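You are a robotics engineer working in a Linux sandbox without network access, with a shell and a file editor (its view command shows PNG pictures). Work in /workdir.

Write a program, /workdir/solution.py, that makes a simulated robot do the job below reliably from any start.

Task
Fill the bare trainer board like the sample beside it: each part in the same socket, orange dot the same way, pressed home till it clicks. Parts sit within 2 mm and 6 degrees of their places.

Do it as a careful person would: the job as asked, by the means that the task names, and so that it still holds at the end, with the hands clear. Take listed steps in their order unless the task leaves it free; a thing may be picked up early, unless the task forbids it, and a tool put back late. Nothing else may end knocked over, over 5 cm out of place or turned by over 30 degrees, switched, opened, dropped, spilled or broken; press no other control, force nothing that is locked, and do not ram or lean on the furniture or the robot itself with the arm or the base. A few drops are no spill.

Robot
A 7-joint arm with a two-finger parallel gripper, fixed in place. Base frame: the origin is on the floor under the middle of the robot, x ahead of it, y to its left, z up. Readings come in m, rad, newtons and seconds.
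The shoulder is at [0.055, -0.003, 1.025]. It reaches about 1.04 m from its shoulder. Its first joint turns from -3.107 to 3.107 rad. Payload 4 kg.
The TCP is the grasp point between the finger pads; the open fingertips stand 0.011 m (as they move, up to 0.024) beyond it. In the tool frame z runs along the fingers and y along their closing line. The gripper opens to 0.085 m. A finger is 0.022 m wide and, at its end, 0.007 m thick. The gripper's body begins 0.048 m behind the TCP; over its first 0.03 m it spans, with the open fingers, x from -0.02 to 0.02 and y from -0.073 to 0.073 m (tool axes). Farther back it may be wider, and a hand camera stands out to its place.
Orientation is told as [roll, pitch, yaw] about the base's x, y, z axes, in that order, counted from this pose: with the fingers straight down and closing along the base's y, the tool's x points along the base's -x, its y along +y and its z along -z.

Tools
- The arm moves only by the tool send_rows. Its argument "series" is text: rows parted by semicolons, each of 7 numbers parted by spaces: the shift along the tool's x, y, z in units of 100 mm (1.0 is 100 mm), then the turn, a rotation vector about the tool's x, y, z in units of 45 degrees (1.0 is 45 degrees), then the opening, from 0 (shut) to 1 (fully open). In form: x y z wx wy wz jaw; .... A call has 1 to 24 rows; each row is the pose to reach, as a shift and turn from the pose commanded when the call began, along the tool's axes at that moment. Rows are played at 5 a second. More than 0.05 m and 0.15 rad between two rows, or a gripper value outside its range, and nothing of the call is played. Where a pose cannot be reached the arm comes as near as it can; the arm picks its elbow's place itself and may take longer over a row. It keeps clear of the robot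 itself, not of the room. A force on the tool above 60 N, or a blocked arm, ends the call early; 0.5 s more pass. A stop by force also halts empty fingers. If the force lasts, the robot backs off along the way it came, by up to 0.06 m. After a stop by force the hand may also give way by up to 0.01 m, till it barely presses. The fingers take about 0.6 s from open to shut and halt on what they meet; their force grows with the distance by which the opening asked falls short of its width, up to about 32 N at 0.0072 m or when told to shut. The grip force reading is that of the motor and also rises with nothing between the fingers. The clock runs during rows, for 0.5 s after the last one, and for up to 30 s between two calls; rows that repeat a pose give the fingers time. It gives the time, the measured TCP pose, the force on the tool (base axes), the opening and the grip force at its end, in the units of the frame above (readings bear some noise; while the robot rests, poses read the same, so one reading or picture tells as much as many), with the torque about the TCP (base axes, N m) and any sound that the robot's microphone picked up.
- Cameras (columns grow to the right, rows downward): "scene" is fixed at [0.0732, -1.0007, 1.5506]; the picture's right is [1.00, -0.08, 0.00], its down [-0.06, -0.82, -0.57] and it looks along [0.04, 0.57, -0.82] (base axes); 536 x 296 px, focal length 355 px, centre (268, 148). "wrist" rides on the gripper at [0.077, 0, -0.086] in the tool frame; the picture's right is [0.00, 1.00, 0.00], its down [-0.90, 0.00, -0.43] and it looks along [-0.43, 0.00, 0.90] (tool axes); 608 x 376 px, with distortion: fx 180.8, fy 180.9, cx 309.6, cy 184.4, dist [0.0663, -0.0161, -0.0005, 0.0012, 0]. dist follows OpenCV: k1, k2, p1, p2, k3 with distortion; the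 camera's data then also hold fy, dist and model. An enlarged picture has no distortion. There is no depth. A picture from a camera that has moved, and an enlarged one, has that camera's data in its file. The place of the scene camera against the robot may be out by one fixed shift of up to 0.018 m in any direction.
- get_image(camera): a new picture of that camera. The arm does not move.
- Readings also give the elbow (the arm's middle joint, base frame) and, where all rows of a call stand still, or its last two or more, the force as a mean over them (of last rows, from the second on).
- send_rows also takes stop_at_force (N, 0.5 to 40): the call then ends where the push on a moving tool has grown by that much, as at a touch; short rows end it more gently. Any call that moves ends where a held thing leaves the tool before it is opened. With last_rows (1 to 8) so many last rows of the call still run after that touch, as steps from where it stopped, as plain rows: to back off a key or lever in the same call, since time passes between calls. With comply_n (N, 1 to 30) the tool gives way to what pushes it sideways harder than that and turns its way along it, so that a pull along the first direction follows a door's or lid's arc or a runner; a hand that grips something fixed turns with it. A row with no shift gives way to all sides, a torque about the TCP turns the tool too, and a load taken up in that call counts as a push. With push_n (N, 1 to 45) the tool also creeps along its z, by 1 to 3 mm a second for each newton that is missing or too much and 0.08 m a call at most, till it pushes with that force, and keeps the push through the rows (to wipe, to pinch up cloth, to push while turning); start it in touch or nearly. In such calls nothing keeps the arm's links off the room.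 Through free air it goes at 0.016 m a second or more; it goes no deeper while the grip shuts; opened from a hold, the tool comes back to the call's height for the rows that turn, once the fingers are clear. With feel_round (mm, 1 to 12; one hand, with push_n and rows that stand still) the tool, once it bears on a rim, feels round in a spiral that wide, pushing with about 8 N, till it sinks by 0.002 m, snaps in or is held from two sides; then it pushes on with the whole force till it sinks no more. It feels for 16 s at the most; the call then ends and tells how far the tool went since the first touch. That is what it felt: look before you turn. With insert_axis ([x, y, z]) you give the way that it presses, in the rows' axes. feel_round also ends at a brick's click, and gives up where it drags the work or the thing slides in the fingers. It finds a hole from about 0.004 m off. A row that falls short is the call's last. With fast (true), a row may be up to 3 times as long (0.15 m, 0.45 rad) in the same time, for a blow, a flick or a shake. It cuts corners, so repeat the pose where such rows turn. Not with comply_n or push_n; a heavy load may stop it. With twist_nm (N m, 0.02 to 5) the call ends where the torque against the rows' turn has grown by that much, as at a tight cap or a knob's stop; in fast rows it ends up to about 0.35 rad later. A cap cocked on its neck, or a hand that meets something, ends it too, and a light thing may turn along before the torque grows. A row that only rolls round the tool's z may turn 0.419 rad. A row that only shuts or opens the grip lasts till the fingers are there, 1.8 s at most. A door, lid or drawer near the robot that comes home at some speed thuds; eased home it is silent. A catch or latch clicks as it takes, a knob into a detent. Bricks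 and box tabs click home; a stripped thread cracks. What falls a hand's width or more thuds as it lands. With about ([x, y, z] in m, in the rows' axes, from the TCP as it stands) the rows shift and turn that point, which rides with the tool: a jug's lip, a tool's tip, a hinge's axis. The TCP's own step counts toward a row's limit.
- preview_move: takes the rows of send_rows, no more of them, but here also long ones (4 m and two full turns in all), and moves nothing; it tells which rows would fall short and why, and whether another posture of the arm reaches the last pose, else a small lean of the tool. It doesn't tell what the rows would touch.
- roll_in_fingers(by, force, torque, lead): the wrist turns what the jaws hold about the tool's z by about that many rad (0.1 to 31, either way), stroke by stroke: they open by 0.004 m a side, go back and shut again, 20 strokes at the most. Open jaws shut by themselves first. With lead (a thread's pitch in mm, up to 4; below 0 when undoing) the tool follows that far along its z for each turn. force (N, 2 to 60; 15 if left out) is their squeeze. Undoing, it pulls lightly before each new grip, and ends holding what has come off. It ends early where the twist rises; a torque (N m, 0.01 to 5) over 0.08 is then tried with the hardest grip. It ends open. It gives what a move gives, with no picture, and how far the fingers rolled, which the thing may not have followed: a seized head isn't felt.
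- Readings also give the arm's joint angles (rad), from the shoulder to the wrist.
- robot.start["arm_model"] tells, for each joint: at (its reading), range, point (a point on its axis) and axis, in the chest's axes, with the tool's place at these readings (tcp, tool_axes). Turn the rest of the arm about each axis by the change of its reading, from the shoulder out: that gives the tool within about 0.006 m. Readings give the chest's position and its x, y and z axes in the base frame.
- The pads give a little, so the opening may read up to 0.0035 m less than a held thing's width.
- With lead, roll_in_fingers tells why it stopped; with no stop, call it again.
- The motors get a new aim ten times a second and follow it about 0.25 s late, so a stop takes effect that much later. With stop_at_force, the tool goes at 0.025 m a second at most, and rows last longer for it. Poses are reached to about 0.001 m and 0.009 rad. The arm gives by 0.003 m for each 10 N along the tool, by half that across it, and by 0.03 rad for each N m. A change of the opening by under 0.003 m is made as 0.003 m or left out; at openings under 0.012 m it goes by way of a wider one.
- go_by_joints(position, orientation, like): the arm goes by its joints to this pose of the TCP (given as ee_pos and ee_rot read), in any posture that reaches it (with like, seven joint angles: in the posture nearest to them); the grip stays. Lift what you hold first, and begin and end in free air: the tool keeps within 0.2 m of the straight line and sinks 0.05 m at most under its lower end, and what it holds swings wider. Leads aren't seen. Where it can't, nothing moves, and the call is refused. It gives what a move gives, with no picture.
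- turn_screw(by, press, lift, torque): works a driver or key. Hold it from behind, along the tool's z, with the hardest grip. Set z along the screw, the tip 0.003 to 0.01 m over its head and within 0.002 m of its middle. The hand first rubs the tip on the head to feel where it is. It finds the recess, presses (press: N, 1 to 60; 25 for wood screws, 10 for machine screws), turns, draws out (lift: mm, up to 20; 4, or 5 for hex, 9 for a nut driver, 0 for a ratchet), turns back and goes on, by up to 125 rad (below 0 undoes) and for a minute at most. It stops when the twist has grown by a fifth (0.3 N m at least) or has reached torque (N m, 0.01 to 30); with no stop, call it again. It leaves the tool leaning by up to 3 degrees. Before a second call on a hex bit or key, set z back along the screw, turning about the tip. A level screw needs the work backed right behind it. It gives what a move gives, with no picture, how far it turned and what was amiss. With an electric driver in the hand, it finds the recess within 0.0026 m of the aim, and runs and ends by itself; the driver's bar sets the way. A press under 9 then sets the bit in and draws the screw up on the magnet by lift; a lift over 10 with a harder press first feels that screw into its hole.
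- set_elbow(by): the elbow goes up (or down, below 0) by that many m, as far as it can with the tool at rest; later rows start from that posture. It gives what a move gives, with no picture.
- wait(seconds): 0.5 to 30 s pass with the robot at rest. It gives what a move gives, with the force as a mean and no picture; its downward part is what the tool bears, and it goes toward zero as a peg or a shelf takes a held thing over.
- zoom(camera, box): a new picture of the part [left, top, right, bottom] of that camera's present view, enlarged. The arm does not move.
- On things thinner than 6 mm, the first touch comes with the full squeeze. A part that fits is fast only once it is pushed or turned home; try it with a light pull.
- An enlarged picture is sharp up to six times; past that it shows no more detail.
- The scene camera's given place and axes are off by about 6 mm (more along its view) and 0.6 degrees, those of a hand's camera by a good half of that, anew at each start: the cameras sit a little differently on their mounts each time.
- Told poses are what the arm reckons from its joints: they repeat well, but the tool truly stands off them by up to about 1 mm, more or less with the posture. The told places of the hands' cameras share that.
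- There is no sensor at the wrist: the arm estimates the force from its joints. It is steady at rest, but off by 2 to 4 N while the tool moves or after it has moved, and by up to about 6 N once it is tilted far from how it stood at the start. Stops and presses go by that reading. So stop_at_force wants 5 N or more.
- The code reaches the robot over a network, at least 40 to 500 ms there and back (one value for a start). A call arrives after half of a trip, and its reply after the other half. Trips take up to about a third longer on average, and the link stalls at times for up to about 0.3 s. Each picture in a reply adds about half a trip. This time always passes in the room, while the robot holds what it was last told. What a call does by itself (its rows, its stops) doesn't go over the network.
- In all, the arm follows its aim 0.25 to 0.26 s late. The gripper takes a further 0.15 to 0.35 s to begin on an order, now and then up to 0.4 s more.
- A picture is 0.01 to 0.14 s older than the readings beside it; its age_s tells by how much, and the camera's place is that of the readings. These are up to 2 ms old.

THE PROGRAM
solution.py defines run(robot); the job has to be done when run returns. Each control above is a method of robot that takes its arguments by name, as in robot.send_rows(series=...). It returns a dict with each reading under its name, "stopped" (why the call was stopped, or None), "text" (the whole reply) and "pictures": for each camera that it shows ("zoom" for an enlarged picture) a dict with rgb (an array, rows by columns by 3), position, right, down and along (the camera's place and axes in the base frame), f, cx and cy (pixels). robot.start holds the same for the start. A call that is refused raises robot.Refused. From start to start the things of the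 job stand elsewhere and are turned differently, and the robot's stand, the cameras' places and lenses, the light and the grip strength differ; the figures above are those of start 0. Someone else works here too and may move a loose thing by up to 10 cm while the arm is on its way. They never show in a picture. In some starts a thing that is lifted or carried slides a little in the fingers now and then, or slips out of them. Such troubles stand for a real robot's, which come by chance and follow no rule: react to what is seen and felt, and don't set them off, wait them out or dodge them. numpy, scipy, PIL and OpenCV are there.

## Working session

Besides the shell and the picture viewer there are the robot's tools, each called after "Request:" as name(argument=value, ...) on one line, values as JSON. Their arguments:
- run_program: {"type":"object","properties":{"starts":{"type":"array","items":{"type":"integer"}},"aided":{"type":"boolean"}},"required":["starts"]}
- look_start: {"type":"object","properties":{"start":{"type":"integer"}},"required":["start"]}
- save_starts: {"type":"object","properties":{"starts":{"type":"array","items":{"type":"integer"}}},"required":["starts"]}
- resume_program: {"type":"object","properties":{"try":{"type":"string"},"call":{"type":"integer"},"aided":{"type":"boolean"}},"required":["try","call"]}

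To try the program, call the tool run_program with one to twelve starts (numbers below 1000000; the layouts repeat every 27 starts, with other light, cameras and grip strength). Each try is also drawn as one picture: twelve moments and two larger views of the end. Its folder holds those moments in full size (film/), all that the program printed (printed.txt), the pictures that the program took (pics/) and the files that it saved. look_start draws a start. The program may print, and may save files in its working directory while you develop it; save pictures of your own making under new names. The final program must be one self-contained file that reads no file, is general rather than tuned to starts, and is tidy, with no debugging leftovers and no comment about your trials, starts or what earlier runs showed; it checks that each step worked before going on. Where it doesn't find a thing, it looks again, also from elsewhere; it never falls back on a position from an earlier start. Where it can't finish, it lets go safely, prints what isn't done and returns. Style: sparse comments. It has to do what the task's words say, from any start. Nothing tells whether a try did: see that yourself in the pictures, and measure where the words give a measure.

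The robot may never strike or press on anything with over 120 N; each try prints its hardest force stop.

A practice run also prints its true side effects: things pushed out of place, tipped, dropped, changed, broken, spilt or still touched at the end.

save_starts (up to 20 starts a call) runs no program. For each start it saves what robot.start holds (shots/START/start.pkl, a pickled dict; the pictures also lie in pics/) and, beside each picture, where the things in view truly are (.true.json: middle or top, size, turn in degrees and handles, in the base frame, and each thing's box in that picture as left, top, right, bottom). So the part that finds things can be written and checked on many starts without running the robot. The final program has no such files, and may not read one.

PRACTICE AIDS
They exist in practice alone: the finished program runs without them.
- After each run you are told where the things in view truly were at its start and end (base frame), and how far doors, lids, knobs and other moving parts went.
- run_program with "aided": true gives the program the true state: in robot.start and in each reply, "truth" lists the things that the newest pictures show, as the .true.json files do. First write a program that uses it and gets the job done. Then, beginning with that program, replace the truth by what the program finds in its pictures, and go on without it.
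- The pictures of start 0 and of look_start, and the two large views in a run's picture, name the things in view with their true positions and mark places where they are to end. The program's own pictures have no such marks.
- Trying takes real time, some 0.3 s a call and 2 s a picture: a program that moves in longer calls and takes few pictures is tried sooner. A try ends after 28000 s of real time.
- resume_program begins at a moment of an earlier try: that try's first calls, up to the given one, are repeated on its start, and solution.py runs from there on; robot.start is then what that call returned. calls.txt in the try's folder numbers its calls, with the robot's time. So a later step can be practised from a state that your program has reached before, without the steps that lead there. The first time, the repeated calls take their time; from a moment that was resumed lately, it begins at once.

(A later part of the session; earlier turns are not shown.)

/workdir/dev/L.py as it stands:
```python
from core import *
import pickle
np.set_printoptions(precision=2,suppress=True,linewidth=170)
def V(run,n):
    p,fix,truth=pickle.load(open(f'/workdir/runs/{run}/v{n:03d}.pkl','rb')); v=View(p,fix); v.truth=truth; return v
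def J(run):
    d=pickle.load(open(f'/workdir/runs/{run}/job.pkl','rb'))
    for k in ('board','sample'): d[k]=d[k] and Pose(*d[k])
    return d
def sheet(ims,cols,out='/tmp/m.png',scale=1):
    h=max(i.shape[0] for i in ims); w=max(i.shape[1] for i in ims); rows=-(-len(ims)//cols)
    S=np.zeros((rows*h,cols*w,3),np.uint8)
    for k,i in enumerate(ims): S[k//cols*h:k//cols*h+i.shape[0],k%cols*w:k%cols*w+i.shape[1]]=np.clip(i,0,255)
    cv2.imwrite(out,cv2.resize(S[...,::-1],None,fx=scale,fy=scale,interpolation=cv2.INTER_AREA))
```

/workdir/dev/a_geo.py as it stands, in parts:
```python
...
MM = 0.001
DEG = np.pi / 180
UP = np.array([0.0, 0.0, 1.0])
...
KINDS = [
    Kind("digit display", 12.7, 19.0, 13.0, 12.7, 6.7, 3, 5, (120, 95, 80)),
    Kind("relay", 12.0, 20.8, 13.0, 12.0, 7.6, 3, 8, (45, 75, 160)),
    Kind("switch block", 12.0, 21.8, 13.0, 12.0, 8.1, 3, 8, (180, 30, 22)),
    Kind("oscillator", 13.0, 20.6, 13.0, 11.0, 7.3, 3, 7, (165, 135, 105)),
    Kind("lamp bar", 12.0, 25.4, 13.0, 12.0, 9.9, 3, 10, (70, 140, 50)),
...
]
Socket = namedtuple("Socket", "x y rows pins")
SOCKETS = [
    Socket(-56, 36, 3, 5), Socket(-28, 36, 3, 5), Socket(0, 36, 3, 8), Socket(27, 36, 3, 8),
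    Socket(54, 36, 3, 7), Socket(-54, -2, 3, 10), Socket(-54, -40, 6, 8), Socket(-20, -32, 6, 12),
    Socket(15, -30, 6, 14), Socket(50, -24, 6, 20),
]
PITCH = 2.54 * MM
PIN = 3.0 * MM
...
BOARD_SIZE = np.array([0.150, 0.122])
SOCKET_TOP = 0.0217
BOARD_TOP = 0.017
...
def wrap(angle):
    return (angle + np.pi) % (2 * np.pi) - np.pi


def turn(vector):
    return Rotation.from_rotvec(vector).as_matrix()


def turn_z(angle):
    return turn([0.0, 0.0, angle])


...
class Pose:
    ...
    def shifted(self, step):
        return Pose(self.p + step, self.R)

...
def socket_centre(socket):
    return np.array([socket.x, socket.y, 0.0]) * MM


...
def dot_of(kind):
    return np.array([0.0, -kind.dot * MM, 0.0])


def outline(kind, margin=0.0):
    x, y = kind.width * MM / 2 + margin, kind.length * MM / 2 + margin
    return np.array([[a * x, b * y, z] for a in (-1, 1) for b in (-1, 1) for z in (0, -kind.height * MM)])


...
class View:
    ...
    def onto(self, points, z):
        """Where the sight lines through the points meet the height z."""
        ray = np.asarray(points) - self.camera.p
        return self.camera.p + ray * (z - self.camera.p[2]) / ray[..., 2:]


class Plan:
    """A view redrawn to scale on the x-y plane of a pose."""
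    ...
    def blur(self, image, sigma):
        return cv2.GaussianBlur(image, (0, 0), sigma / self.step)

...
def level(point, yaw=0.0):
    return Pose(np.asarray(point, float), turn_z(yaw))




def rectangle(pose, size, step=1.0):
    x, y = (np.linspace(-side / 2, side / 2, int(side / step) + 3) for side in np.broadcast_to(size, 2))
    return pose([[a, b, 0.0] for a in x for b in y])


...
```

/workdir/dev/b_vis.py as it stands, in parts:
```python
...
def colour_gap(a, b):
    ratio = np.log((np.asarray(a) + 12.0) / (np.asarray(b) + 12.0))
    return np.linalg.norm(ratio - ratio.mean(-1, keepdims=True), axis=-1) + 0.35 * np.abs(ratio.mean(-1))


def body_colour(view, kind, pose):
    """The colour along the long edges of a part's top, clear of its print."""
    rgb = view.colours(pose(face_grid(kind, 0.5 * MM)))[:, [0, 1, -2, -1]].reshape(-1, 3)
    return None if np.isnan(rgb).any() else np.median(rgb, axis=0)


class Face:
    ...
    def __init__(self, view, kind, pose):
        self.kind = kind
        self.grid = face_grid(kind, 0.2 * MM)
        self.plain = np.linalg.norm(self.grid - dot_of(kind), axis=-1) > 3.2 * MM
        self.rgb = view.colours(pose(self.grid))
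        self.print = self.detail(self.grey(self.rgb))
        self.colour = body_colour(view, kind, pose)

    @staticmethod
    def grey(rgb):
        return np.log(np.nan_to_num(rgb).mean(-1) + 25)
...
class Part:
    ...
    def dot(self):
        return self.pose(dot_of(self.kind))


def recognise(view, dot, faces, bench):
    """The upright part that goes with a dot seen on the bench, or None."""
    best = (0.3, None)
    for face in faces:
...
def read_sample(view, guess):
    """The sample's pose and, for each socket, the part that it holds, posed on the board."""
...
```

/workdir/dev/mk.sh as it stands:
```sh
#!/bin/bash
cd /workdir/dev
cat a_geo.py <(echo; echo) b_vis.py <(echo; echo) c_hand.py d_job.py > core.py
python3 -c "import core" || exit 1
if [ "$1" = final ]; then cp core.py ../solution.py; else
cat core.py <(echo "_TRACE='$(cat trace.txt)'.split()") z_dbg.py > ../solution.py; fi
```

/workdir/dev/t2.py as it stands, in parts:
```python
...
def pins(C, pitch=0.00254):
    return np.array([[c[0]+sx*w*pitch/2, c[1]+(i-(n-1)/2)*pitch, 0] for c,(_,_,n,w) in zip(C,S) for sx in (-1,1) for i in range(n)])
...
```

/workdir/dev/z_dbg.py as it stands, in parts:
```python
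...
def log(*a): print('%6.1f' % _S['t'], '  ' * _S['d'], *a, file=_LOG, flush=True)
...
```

View /tmp/m.png

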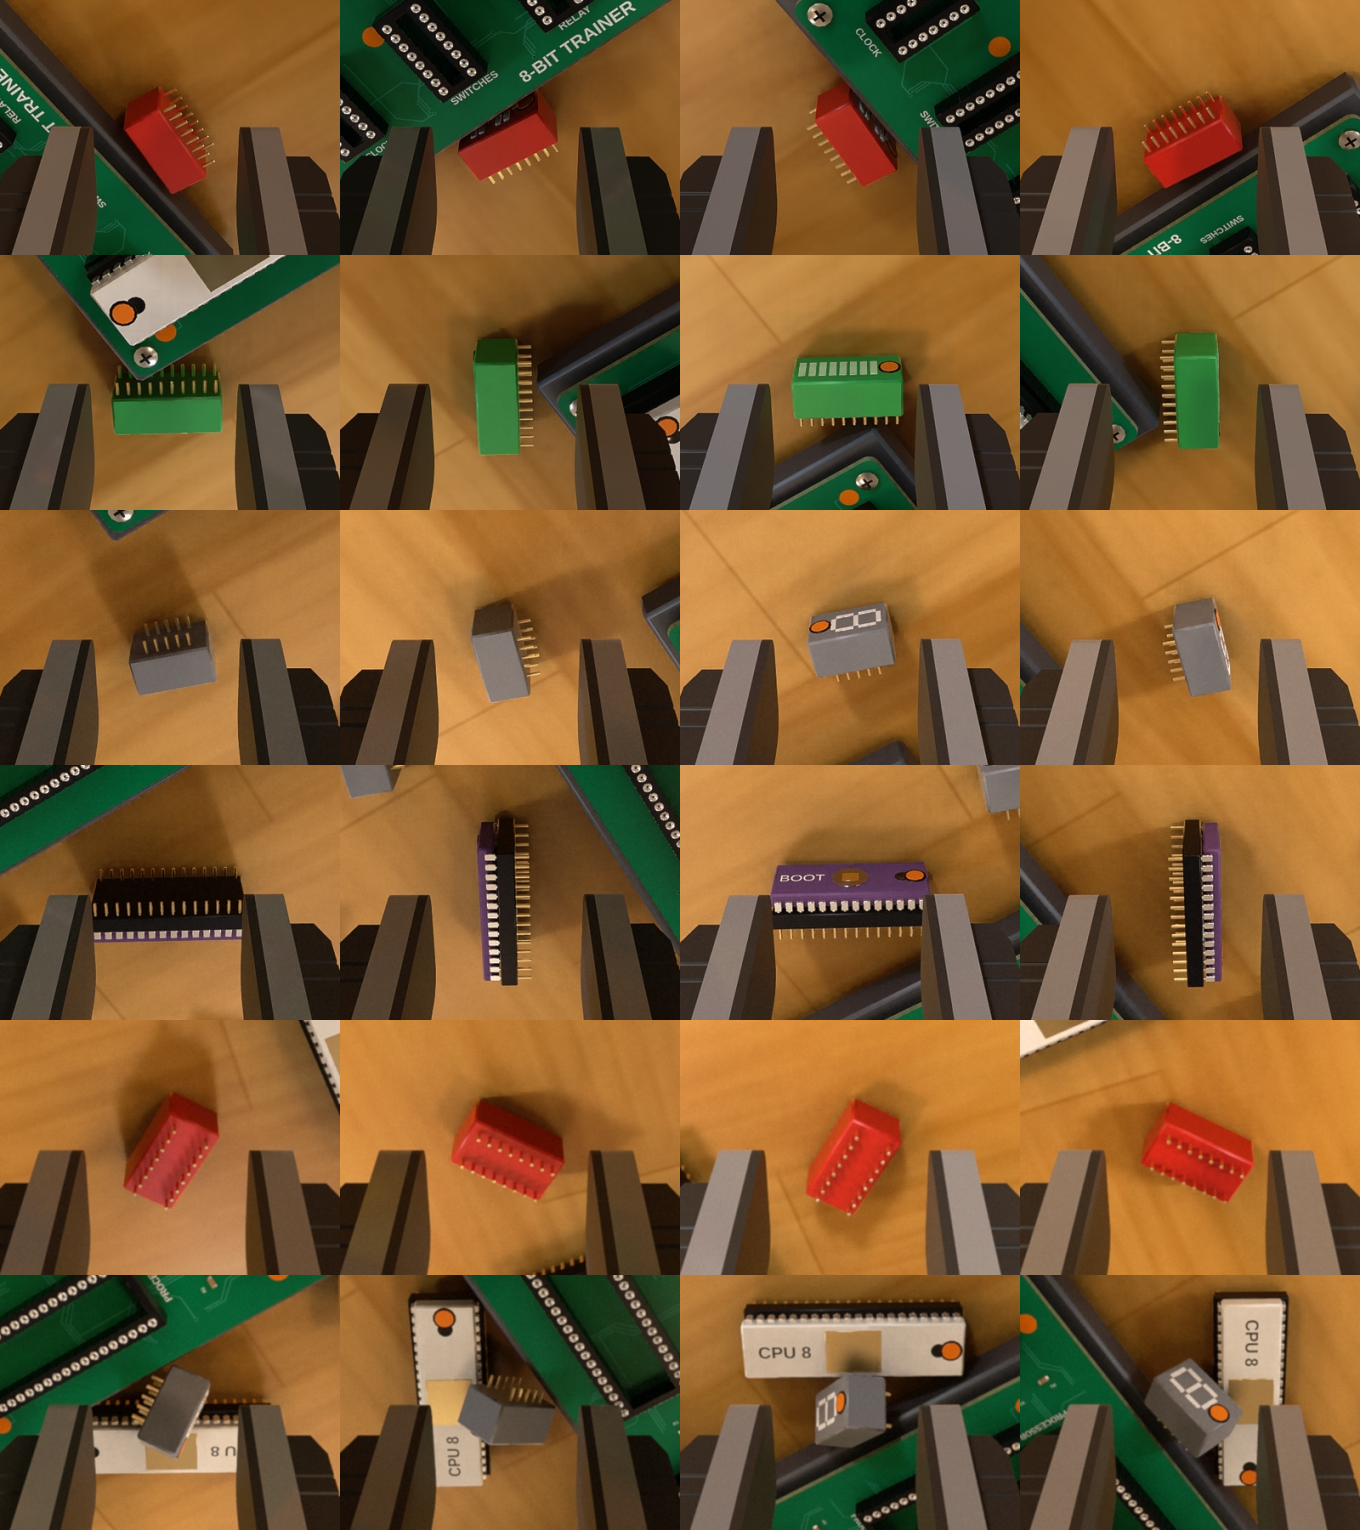

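```bash
cd /workdir/dev; cat > b2_stray.py <<'E'


def body(kind):
    """The corners of a part without its pins."""
    levels = ((kind.face, 0.0), (kind.width, 4.0), (kind.width, kind.height - PIN / MM))
    return np.array([[a * w / 2, b * kind.length / 2, -z] for a in (-1, 1) for b in (-1, 1) for w, z in levels]) * MM


def block(pose, size, depth):
    return np.vstack([rectangle(pose, size), rectangle(pose, size) - UP * depth])


def socket_block(board, socket):
    size = np.array([socket.rows + 1, socket.pins]) * PITCH
    return block(board @ level(socket_centre(socket)), size, SOCKET_TOP - BOARD_TOP)


class Evidence:
    """How far each pixel of a view speaks for a certain part, or for the known things behind it."""

    def __init__(self, view, centre, size, face, boards, others):
        self.view, self.plan = view, Plan(view, level(centre), size, 0.5 * MM)
        plan = self.plan
        rgb = plan.blur(cv2.morphologyEx(plan.rgb, cv2.MORPH_OPEN, np.ones((4, 4))), 0.3 * MM)
        tops = [board.shifted(UP * (BOARD_TOP - SOCKET_TOP)) for board in boards]
        solid = self.shade([block(top, BOARD_SIZE + 0.002, BOARD_TOP) for top in tops])
        green = self.shade([rectangle(top, BOARD_SIZE - 0.006) for top in tops])
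        sockets = self.shade([socket_block(board, socket) for board in boards for socket in SOCKETS])
        parts = [self.shade([part.pose(body(part.kind))]) for part in others]
        taken = np.any([sockets, ~plan.seen, *parts], axis=0)
        areas = [(~solid, ~solid & ~taken), (green, green & ~taken), (solid & ~green, solid & ~green & ~taken)]
        behind = [(area, np.median(rgb[pure], axis=0)) for area, pure in areas if pure.sum() > 40]
        behind += [(sockets, BLACK)] + [(area, c) for area, part in zip(parts, others) for c in part.face.colours]
        other = np.full(plan.seen.shape, 1.0)
        for area, colour in behind:
            area = cv2.dilate(area.astype(np.uint8), np.ones((7, 7))) > 0
            other[area] = np.minimum(other[area], colour_gap(rgb[area], colour))
        own = np.min([colour_gap(rgb, colour) for colour in face.colours], axis=0)
        self.body = (np.clip((other - np.minimum(own, 0.6)) / 0.25, -1, 1) * plan.seen).astype(np.float32)
        gap = colour_gap(plan.rgb, face.dot_colour)
        self.dot = np.clip((np.minimum(own, other).clip(0.2, 0.6) - gap) / 0.2, -0.3, 1) * plan.seen
        self.dot = plan.blur(self.dot.astype(np.float32), 0.5 * MM)

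    def pixels(self, points):
        return (self.view.onto(points, self.plan.pose.p[2]) - self.plan.pose.p)[..., :2] / self.plan.step + self.plan.half

    def shade(self, solids):
        mask = np.zeros(self.plan.seen.shape, np.uint8)
        for points in solids:
            cv2.fillConvexPoly(mask, cv2.convexHull((self.pixels(points) * 8).astype(np.int32)), 1, shift=3)
        return mask > 0

    def at(self, image, points):
        return cv2.remap(image, self.pixels(points).astype(np.float32), None, cv2.INTER_LINEAR)

    def for_body(self, points):
        return self.body[self.shade([points])].sum() * (self.plan.step / MM) ** 2

    def for_dot(self, part):
        sight = self.view.camera.p - part.dot
        facing = part.pose.R[:, 2] @ sight / np.linalg.norm(sight)
        return np.clip(3 * facing - 0.3, 0, 1) * self.at(self.dot, part.dot[None, None])[0, 0]


def likeliest_spot(evidence, centre, reach, heights):
    """The point at which the views agree best on a lump of the part's colour, and how well."""
    span = np.arange(-reach, reach, 2 * MM)
    grid = np.array([[[centre[0] + x, centre[1] + y, z] for x in span] for y in span for z in heights])
    votes = np.min([e.at(e.plan.blur(e.body, 3 * MM), grid) for e in evidence], axis=0)
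    return grid.reshape(-1, 3)[votes.argmax()], votes.max()


def fit_stray(evidence, face, spot, bench):
    """The pose of a part that lies any way up near a spot, and how much of its silhouette is borne out."""
    kind, random = face.kind, np.random.default_rng(0)
    to_top = level([0.0, 0.0, (kind.height * MM - PIN) / 2])
    corners, hull = to_top(body(kind)), to_top(outline(kind))

    def merit(pose, with_dot):
        total = np.mean([e.for_body(pose(corners)) for e in evidence])
        total -= 20 * max(0.0, bench - pose(corners)[:, 2].min()) / MM
        if with_dot:
            total += 40 * np.mean([e.for_dot(Part(face, pose @ to_top)) for e in evidence])
        return total

    def climb(pose, stride, steps, with_dot=False):
        best = merit(pose, with_dot)
        for scale in np.geomspace(stride, stride / 5, steps):
            step = random.normal(size=6) * (random.random(6) < 0.5) * scale
            trial = Pose(pose.p + step[:3], cv2.Rodrigues(step[3:] / 0.012)[0] @ pose.R)
            value = merit(trial, with_dot)
            if value >= best:
                best, pose = value, trial
        return best, pose

    starts = [Pose(spot, turn_z(yaw * DEG) @ turn([pitch * DEG, 0, 0]) @ turn([0, roll * DEG, 0]))
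              for yaw in range(0, 180, 30) for pitch in (0, -40, 40, 90) for roll in (0, 90)]
    rough = sorted((climb(pose, 4 * MM, 60) for pose in starts), key=lambda fit: -fit[0])[:5]
    box = max((climb(pose, 2 * MM, 250) for _, pose in rough), key=lambda fit: fit[0])[1]
    twins = [Pose(box.p, box.R @ turn_z(flip) @ turn([0, roll * DEG, 0])) for flip in (0, np.pi) for roll in range(0, 360, 90)]
    pose = max((climb(pose, 1.2 * MM, 250, True) for pose in twins), key=lambda fit: fit[0])[1]
    share = np.mean([e.body[e.shade([pose(corners)])].mean() for e in evidence])
    return Part(face, pose @ to_top), share
E
python3 - <<'E'
b=open('b_vis.py').read()
b=b.replace('''        self.colour = body_colour(view, kind, pose)
''','''        self.colour = body_colour(view, kind, pose)
        self.colours = [self.colour] + [BLACK] * (kind.face < kind.width - 3)
        self.dot_colour = np.median(self.rgb[np.linalg.norm(self.grid - dot_of(kind), axis=-1) < 1.5 * MM], axis=0)
''')
b=b.replace('''        return self.pose(dot_of(self.kind))
''','''        return self.pose(dot_of(self.kind))

    @property
    def centre(self):
        return self.pose([0.0, 0.0, (PIN - self.kind.height * MM) / 2])
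''')
open('b_vis.py','w').write(b)
a=open('a_geo.py').read()
a=a.replace("Socket = namedtuple","BLACK = (20, 15, 13)\nSocket = namedtuple")
open('a_geo.py','w').write(a)
m=open('mk.sh').read().replace("b_vis.py <(echo; echo)","b_vis.py b2_stray.py <(echo; echo)")
open('mk.sh','w').write(m)
E
./mk.sh; cat >> L.py <<'E'
import re
def layout(run):
    txt=open(f'/workdir/runs/{run}/log.txt').read(); j=J(run)
    n=int(re.findall(r'V(\d+)',txt[txt.index('> study_sample'):txt.index('> survey')])[-1]); v=V(run,n)
    return read_sample(v,j['sample'])[1]
def kind_of(name):
    for k in KINDS:
        if k.name.split()[0] in name and 'dead' not in name and 'wire' not in name: return k
def draw(e,part):
    im=np.ascontiguousarray(np.clip(e.plan.rgb,0,255).astype(np.uint8)); ev=np.repeat(((e.body+1)*127)[...,None],3,-1).astype(np.uint8); ev[...,0]=np.maximum(ev[...,0],(e.dot.clip(0,1)*255).astype(np.uint8))
    P=e.pixels(part.pose(body(part.kind)))
    for I in (im,ev):
        cv2.polylines(I,[cv2.convexHull(P.astype(np.int32))],True,(0,255,255),1); cv2.polylines(I,[P[[0,3,9,6]].astype(np.int32)],True,(255,0,255),1)
        cv2.circle(I,tuple(int(x) for x in e.pixels(part.dot)),2,(0,0,255),-1)
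    return im[::-1],ev[::-1]
E
cat > t9.py <<'E'
from L import *
import time,ast
ims=[]
for r in ['013_start2','013_start9','013_start13']:
    L=layout(r); j=J(r); faces={p.kind:p.face for p in L}
    for m in re.finditer(r"DROP .*?(\{.*\}) (\d+)",open(f'../runs/{r}/log.txt').read()):
        t=ast.literal_eval(m.group(1)); n=int(m.group(2))
        if t['tilt']<=3 and t['centre'][2]<0.769: continue
        vs=[V(r,n+k) for k in range(4)]; c=np.array(t['centre']); face=faces[kind_of(t['name'])]
        others=[Part(faces[kind_of(o['name'])],level([*o['centre'][:2],o['foot_top_z'][1]],o['yaw']*DEG+np.pi)) for o in V(r,n-1).truth if kind_of(o['name']) and o['centre']!=t['centre'] and o['tilt']<3]
        t0=time.time()
        ev=[Evidence(v,c+[.004,-.003,0],0.08,face,[j['board'],j['sample']],others) for v in vs]
        spot,vote=likeliest_spot(ev,c,0.025,j['bench']+np.arange(5,42,3)*MM)
        part,share=fit_stray(ev,face,spot,j['bench'])
        print(t['name'][:8],t['tilt'],t['yaw'],'| err',(part.centre-c)*1e3,'tilt %.0f yaw %.0f'%(np.arccos(part.pose.R[2,2])/DEG,wrap(part.pose.yaw+np.pi)/DEG),'vote %.2f share %.2f  %.1fs'%(vote,share,time.time()-t0))
        d=[draw(e,part) for e in ev]; ims+=[x[0] for x in d]+[x[1] for x in d]
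sheet(ims,8)
E
python3 t9.py
```

```text
switch b 90 6.0 | err [ 0.44 -0.89  0.2 ] tilt 89 yaw 83 vote 0.91 share 0.73  1.6s
lamp bar 90 163.0 | err [ 2.43 -0.45 -0.02] tilt 89 yaw 147 vote 0.85 share 0.82  1.8s
digit di 0 180.0 | err [0.99 0.3  1.79] tilt 1 yaw 180 vote 0.97 share 0.81  1.4s
digit di 90 31.0 | err [3.24 0.   0.08] tilt 90 yaw -22 vote 0.85 share 0.57  1.2s
purple b 90 119.0 | err [ 2.33 -0.98 -1.57] tilt 95 yaw 150 vote 0.76 share 0.70  1.4s
switch b 180 -137.0 | err [ 0.22  0.24 -2.22] tilt 179 yaw 45 vote 0.96 share 0.82  2.0s
digit di 73 149.0 | err [ 3.2   1.   -0.02] tilt 59 yaw -160 vote 0.59 share 0.48  1.7s
battery  180 -159.0 | err [ 1.    0.03 -2.41] tilt 180 yaw 21 vote 1.00 share 0.85  1.3s
digit di 73 149.0 | err [ 2.74  0.95 -0.44] tilt 66 yaw -158 vote 0.60 share 0.47  1.2s
```

View /tmp/m.png

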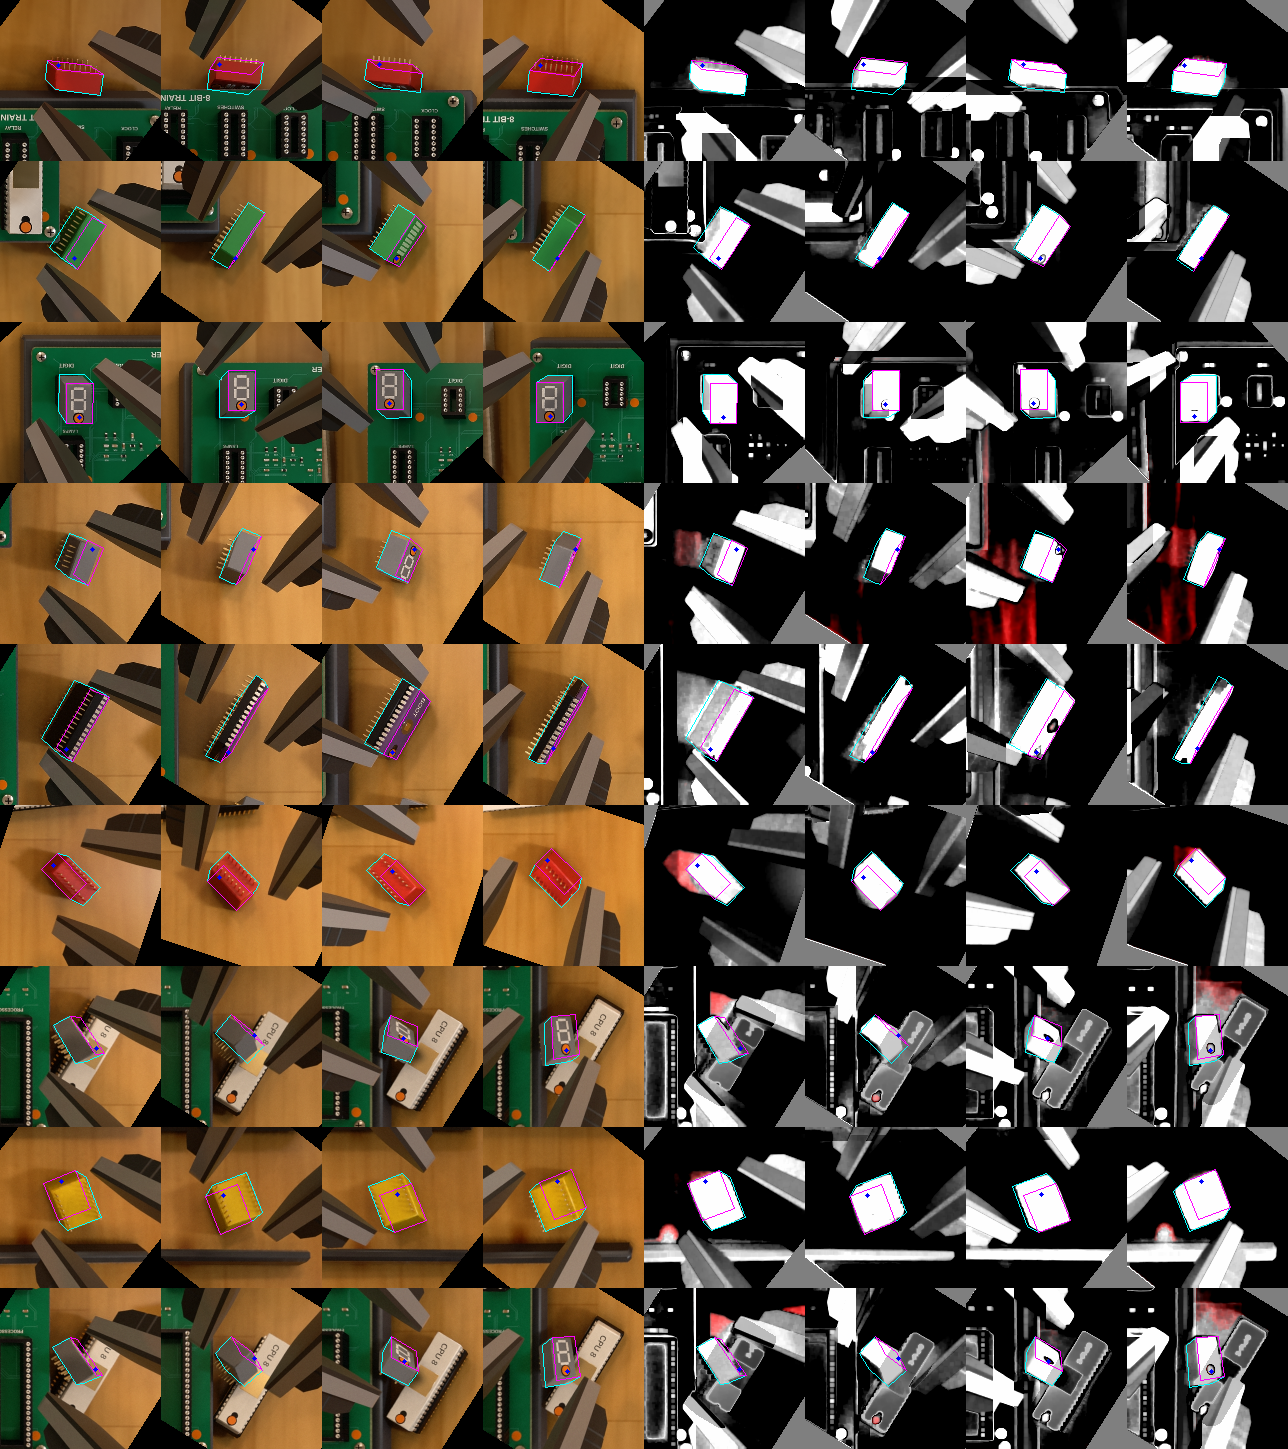

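```bash
cd /workdir/dev; ls -la; cat mk.sh; wc -l *.py; cat a_geo.py
```

```text
total 13456
drwxr-xr-x 2 agent agent     4096 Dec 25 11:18 .
drwxr-xr-x 7 agent agent     4096 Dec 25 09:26 ..
-rw-r--r-- 1 agent agent     1673 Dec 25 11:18 L.py
-rw-r--r-- 1 agent agent     7580 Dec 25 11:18 a_geo.py
-rw-r--r-- 1 agent agent     5580 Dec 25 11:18 b2_stray.py
-rw-r--r-- 1 agent agent    13305 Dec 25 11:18 b_vis.py
-rw-r--r-- 1 agent agent     2669 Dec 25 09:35 base.py
-rw-r--r-- 1 agent agent     5725 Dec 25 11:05 c_hand.py
-rw-r--r-- 1 agent agent      422 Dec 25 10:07 cal0.pkl
-rw-r--r-- 1 agent agent      422 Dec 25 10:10 cal12.pkl
-rw-r--r-- 1 agent agent      422 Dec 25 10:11 cal13.pkl
-rw-r--r-- 1 agent agent      422 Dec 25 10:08 cal3.pkl
-rw-r--r-- 1 agent agent      422 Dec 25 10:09 cal5.pkl
-rw-r--r-- 1 agent agent      422 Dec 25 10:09 cal7.pkl
-rw-r--r-- 1 agent agent    53347 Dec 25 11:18 core.py
-rw-r--r-- 1 agent agent    21153 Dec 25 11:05 d_job.py
-rw-r--r-- 1 agent agent      176 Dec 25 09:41 fix0.npy
-rwxr-xr-x 1 agent agent      298 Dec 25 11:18 mk.sh
-rw-r--r-- 1 agent agent      587 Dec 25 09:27 mont.py
-rw-r--r-- 1 agent agent      462 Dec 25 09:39 t1.py
-rw-r--r-- 1 agent agent     2636 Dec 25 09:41 t2.py
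-rw-r--r-- 1 agent agent     3867 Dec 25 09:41 t3.py
-rw-r--r-- 1 agent agent     2458 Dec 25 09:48 t4.py
-rw-r--r-- 1 agent agent      659 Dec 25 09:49 t5.py
-rw-r--r-- 1 agent agent     2262 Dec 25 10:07 t6.py
-rw-r--r-- 1 agent agent      976 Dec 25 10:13 t7.py
-rw-r--r-- 1 agent agent      686 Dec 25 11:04 t8.py
-rw-r--r-- 1 agent agent     1217 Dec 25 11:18 t9.py
-rw-r--r-- 1 agent agent 13531448 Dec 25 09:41 tops.npy
-rw-r--r-- 1 agent agent      134 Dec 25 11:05 trace.txt
-rw-r--r-- 1 agent agent     1341 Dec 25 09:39 v.py
-rw-r--r-- 1 agent agent     1962 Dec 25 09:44 x1.py
-rw-r--r-- 1 agent agent     5781 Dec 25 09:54 x2.py
-rw-r--r-- 1 agent agent      642 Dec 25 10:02 x3.py
-rw-r--r-- 1 agent agent     2453 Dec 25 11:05 x4.py
-rw-r--r-- 1 agent agent     3477 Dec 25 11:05 z_dbg.py
#!/bin/bash
cd /workdir/dev
cat a_geo.py <(echo; echo) b_vis.py b2_stray.py <(echo; echo) c_hand.py d_job.py > core.py
python3 -c "import core" || exit 1
if [ "$1" = final ]; then cp core.py ../solution.py; else
cat core.py <(echo "_TRACE='$(cat trace.txt)'.split()") z_dbg.py > ../solution.py; fi
    29 L.py
   223 a_geo.py
   103 b2_stray.py
   291 b_vis.py
    50 base.py
   121 c_hand.py
  1178 core.py
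   436 d_job.py
     8 mont.py
    12 t1.py
    45 t2.py
    70 t3.py
    38 t4.py
    11 t5.py
    37 t6.py
    19 t7.py
    11 t8.py
    17 t9.py
    25 v.py
    36 x1.py
    71 x2.py
     9 x3.py
    39 x4.py
    60 z_dbg.py
  2939 total
"""Fill the bare trainer board like the sample that lies beside it."""
from collections import Counter, namedtuple
from dataclasses import dataclass

import cv2
import numpy as np
from scipy.optimize import least_squares
from scipy.spatial import Delaunay, cKDTree
from scipy.spatial.transform import Rotation

MM = 0.001
DEG = np.pi / 180
UP = np.array([0.0, 0.0, 1.0])
DOWN = np.diag([-1.0, 1.0, -1.0])

# The kit, in mm. A part's y runs from its dot end to its other end, and its origin is mid-top.
Kind = namedtuple("Kind", "name width length height face dot rows pins colour")
KINDS = [
    Kind("digit display", 12.7, 19.0, 13.0, 12.7, 6.7, 3, 5, (120, 95, 80)),
    Kind("relay", 12.0, 20.8, 13.0, 12.0, 7.6, 3, 8, (45, 75, 160)),
    Kind("switch block", 12.0, 21.8, 13.0, 12.0, 8.1, 3, 8, (180, 30, 22)),
    Kind("oscillator", 13.0, 20.6, 13.0, 11.0, 7.3, 3, 7, (165, 135, 105)),
    Kind("lamp bar", 12.0, 25.4, 13.0, 12.0, 9.9, 3, 10, (70, 140, 50)),
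    Kind("battery module", 18.0, 21.2, 13.0, 18.0, 7.8, 6, 8, (205, 155, 10)),
    Kind("black chip", 18.0, 30.8, 11.5, 13.6, 12.6, 6, 12, (42, 30, 25)),
    Kind("purple chip", 18.0, 35.8, 11.5, 13.6, 15.1, 6, 14, (100, 48, 85)),
    Kind("white chip", 18.0, 50.8, 11.5, 13.6, 22.6, 6, 20, (190, 160, 135)),
]
BLACK = (20, 15, 13)
Socket = namedtuple("Socket", "x y rows pins")
SOCKETS = [
    Socket(-56, 36, 3, 5), Socket(-28, 36, 3, 5), Socket(0, 36, 3, 8), Socket(27, 36, 3, 8),
    Socket(54, 36, 3, 7), Socket(-54, -2, 3, 10), Socket(-54, -40, 6, 8), Socket(-20, -32, 6, 12),
    Socket(15, -30, 6, 14), Socket(50, -24, 6, 20),
]
PITCH = 2.54 * MM
PIN = 3.0 * MM
DOT_RADIUS = 2.2 * MM
BOARD_SIZE = np.array([0.150, 0.122])
SOCKET_TOP = 0.0217
BOARD_TOP = 0.017
USUAL_BENCH = 0.76

# The hand, in m.
WRIST_TO_TCP = 0.3095
ARM_SPAN = 0.724
ROLL_LIMIT = 3.04
TIP = 0.024
FULL_OPENING = 0.085
FINGER_WIDTH = 0.022
FINGER_THICKNESS = 0.0075


class Trouble(Exception):
    """A step did not work."""


def wrap(angle):
    return (angle + np.pi) % (2 * np.pi) - np.pi


def turn(vector):
    return Rotation.from_rotvec(vector).as_matrix()


def turn_z(angle):
    return turn([0.0, 0.0, angle])


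def heading(vector):
    return np.arctan2(vector[1], vector[0])


def at_height(point, z):
    return np.array([point[0], point[1], z])


def upright(yaw):
    return turn_z(yaw) @ DOWN


@dataclass
class Pose:
    p: np.ndarray
    R: np.ndarray

    def __matmul__(self, other):
        return Pose(self.p + self.R @ other.p, self.R @ other.R)

    def __call__(self, points):
        return np.asarray(points, float) @ self.R.T + self.p

    def inverse(self):
        return Pose(-self.R.T @ self.p, self.R.T)

    def nudged(self, step):
        return self @ Pose(np.asarray(step[:3], float), turn(step[3:6]))

    def shifted(self, step):
        return Pose(self.p + step, self.R)

    @property
    def yaw(self):
        return heading(self.R[:, 1]) - np.pi / 2

    @property
    def tilt(self):
        return np.arccos(min(1.0, abs(self.R[2, 2])))


CAMERA_MOUNT = Pose(np.array([0.0767, 0.0, -0.0861]), turn([0.0, -25.5 * DEG, 0.0]) @ turn_z(np.pi / 2))


def socket_centre(socket):
    return np.array([socket.x, socket.y, 0.0]) * MM


def socket_holes(sockets):
    return np.array([socket_centre(s) + np.array([side * s.rows, 2 * i + 1 - s.pins, 0]) * PITCH / 2
                     for s in sockets for side in (-1, 1) for i in range(s.pins)])


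def dot_of(kind):
    return np.array([0.0, -kind.dot * MM, 0.0])


def outline(kind, margin=0.0):
    x, y = kind.width * MM / 2 + margin, kind.length * MM / 2 + margin
    return np.array([[a * x, b * y, z] for a in (-1, 1) for b in (-1, 1) for z in (0, -kind.height * MM)])


def camera_pose(picture):
    u, _, v = np.linalg.svd(np.array([picture[k] for k in ("right", "down", "along")], float).T)
    return Pose(np.array(picture["position"], float), u @ v)


def to_pixels(picture, local):
    xy = local[..., :2] / np.maximum(local[..., 2:], 1e-3)
    if picture.get("dist") is not None:
        r2 = np.minimum((xy ** 2).sum(-1, keepdims=True), 4.0)
        xy = xy * (1 + picture["dist"][0] * r2 + picture["dist"][1] * r2 ** 2)
    return xy * picture["f"] + [picture["cx"], picture["cy"]]


class View:
    """Pictures taken from one place, with the correction of the camera's mount."""

    def __init__(self, pictures, fix=np.zeros(6)):
        self.pictures = pictures
        self.told = camera_pose(pictures[0])
        self.camera = self.told.nudged(fix)
        self.tool = self.told @ CAMERA_MOUNT.inverse()

    def colours(self, points):
        """RGB at a 2-D array of points; NaN where no picture shows them."""
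        local = self.camera.inverse()(points)
        total = np.zeros(points.shape, np.float32)
        weight = np.zeros(points.shape[:2] + (1,), np.float32)
        for picture in self.pictures:
            uv = to_pixels(picture, local).astype(np.float32)
            h, w = picture["rgb"].shape[:2]
            inside = np.minimum(np.minimum(uv[..., 0], w - 1 - uv[..., 0]),
                                np.minimum(uv[..., 1], h - 1 - uv[..., 1]))
            share = np.clip(inside - 1, 0, 20)[..., None]
            if share.any():
                total += share * cv2.remap(picture["rgb"].astype(np.float32), uv, None, cv2.INTER_LINEAR)
                weight += share
        return total / np.where(weight > 0, weight, np.nan)

    def onto(self, points, z):
        """Where the sight lines through the points meet the height z."""
        ray = np.asarray(points) - self.camera.p
        return self.camera.p + ray * (z - self.camera.p[2]) / ray[..., 2:]


class Plan:
    """A view redrawn to scale on the x-y plane of a pose."""

    def __init__(self, view, pose, size, step):
        self.pose, self.step = pose, step
        self.half = np.round(np.broadcast_to(size, 2) / step / 2).astype(int)
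        x, y = np.meshgrid(np.arange(2 * self.half[0] + 1), np.arange(2 * self.half[1] + 1))
        rgb = view.colours(self.points(np.stack([x, y], -1)))
        self.seen = ~np.isnan(rgb[..., 0])
        self.rgb = np.nan_to_num(rgb)

    def points(self, pixels):
        xy = (np.asarray(pixels, float) - self.half) * self.step
        return xy @ self.pose.R[:, :2].T + self.pose.p

    def pixels(self, points):
        return self.pose.inverse()(points)[..., :2] / self.step + self.half

    def blur(self, image, sigma):
        return cv2.GaussianBlur(image, (0, 0), sigma / self.step)

    def peaks(self, image, floor, apart):
        n = int(apart / self.step) * 2 + 1
        core = cv2.erode(self.seen.astype(np.uint8), np.ones((n, n)), borderValue=0) > 0
        y, x = np.nonzero((image >= cv2.dilate(image, np.ones((n, n)))) & (image > floor) & core)
        offsets = [(a - b) / np.minimum(2 * (a + b - 2 * image[y, x]), -1e-9)
                   for a, b in ((image[y, x - 1], image[y, x + 1]), (image[y - 1, x], image[y + 1, x]))]
        return np.stack([x + offsets[0], y + offsets[1]], -1)


def level(point, yaw=0.0):
    return Pose(np.asarray(point, float), turn_z(yaw))




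def rectangle(pose, size, step=1.0):
    x, y = (np.linspace(-side / 2, side / 2, int(side / step) + 3) for side in np.broadcast_to(size, 2))
    return pose([[a, b, 0.0] for a in x for b in y])


def covers(pose, size, points):
    return (np.abs(pose.inverse()(points)[..., :2]) < np.asarray(size) / 2).all(-1)


def fingertip(opening):
    """How far the fingertips stand beyond the TCP; they swing on links 57 mm long."""
    return TIP - 0.057 + np.sqrt(0.057 ** 2 - (opening / 2 - 0.0046) ** 2)
```

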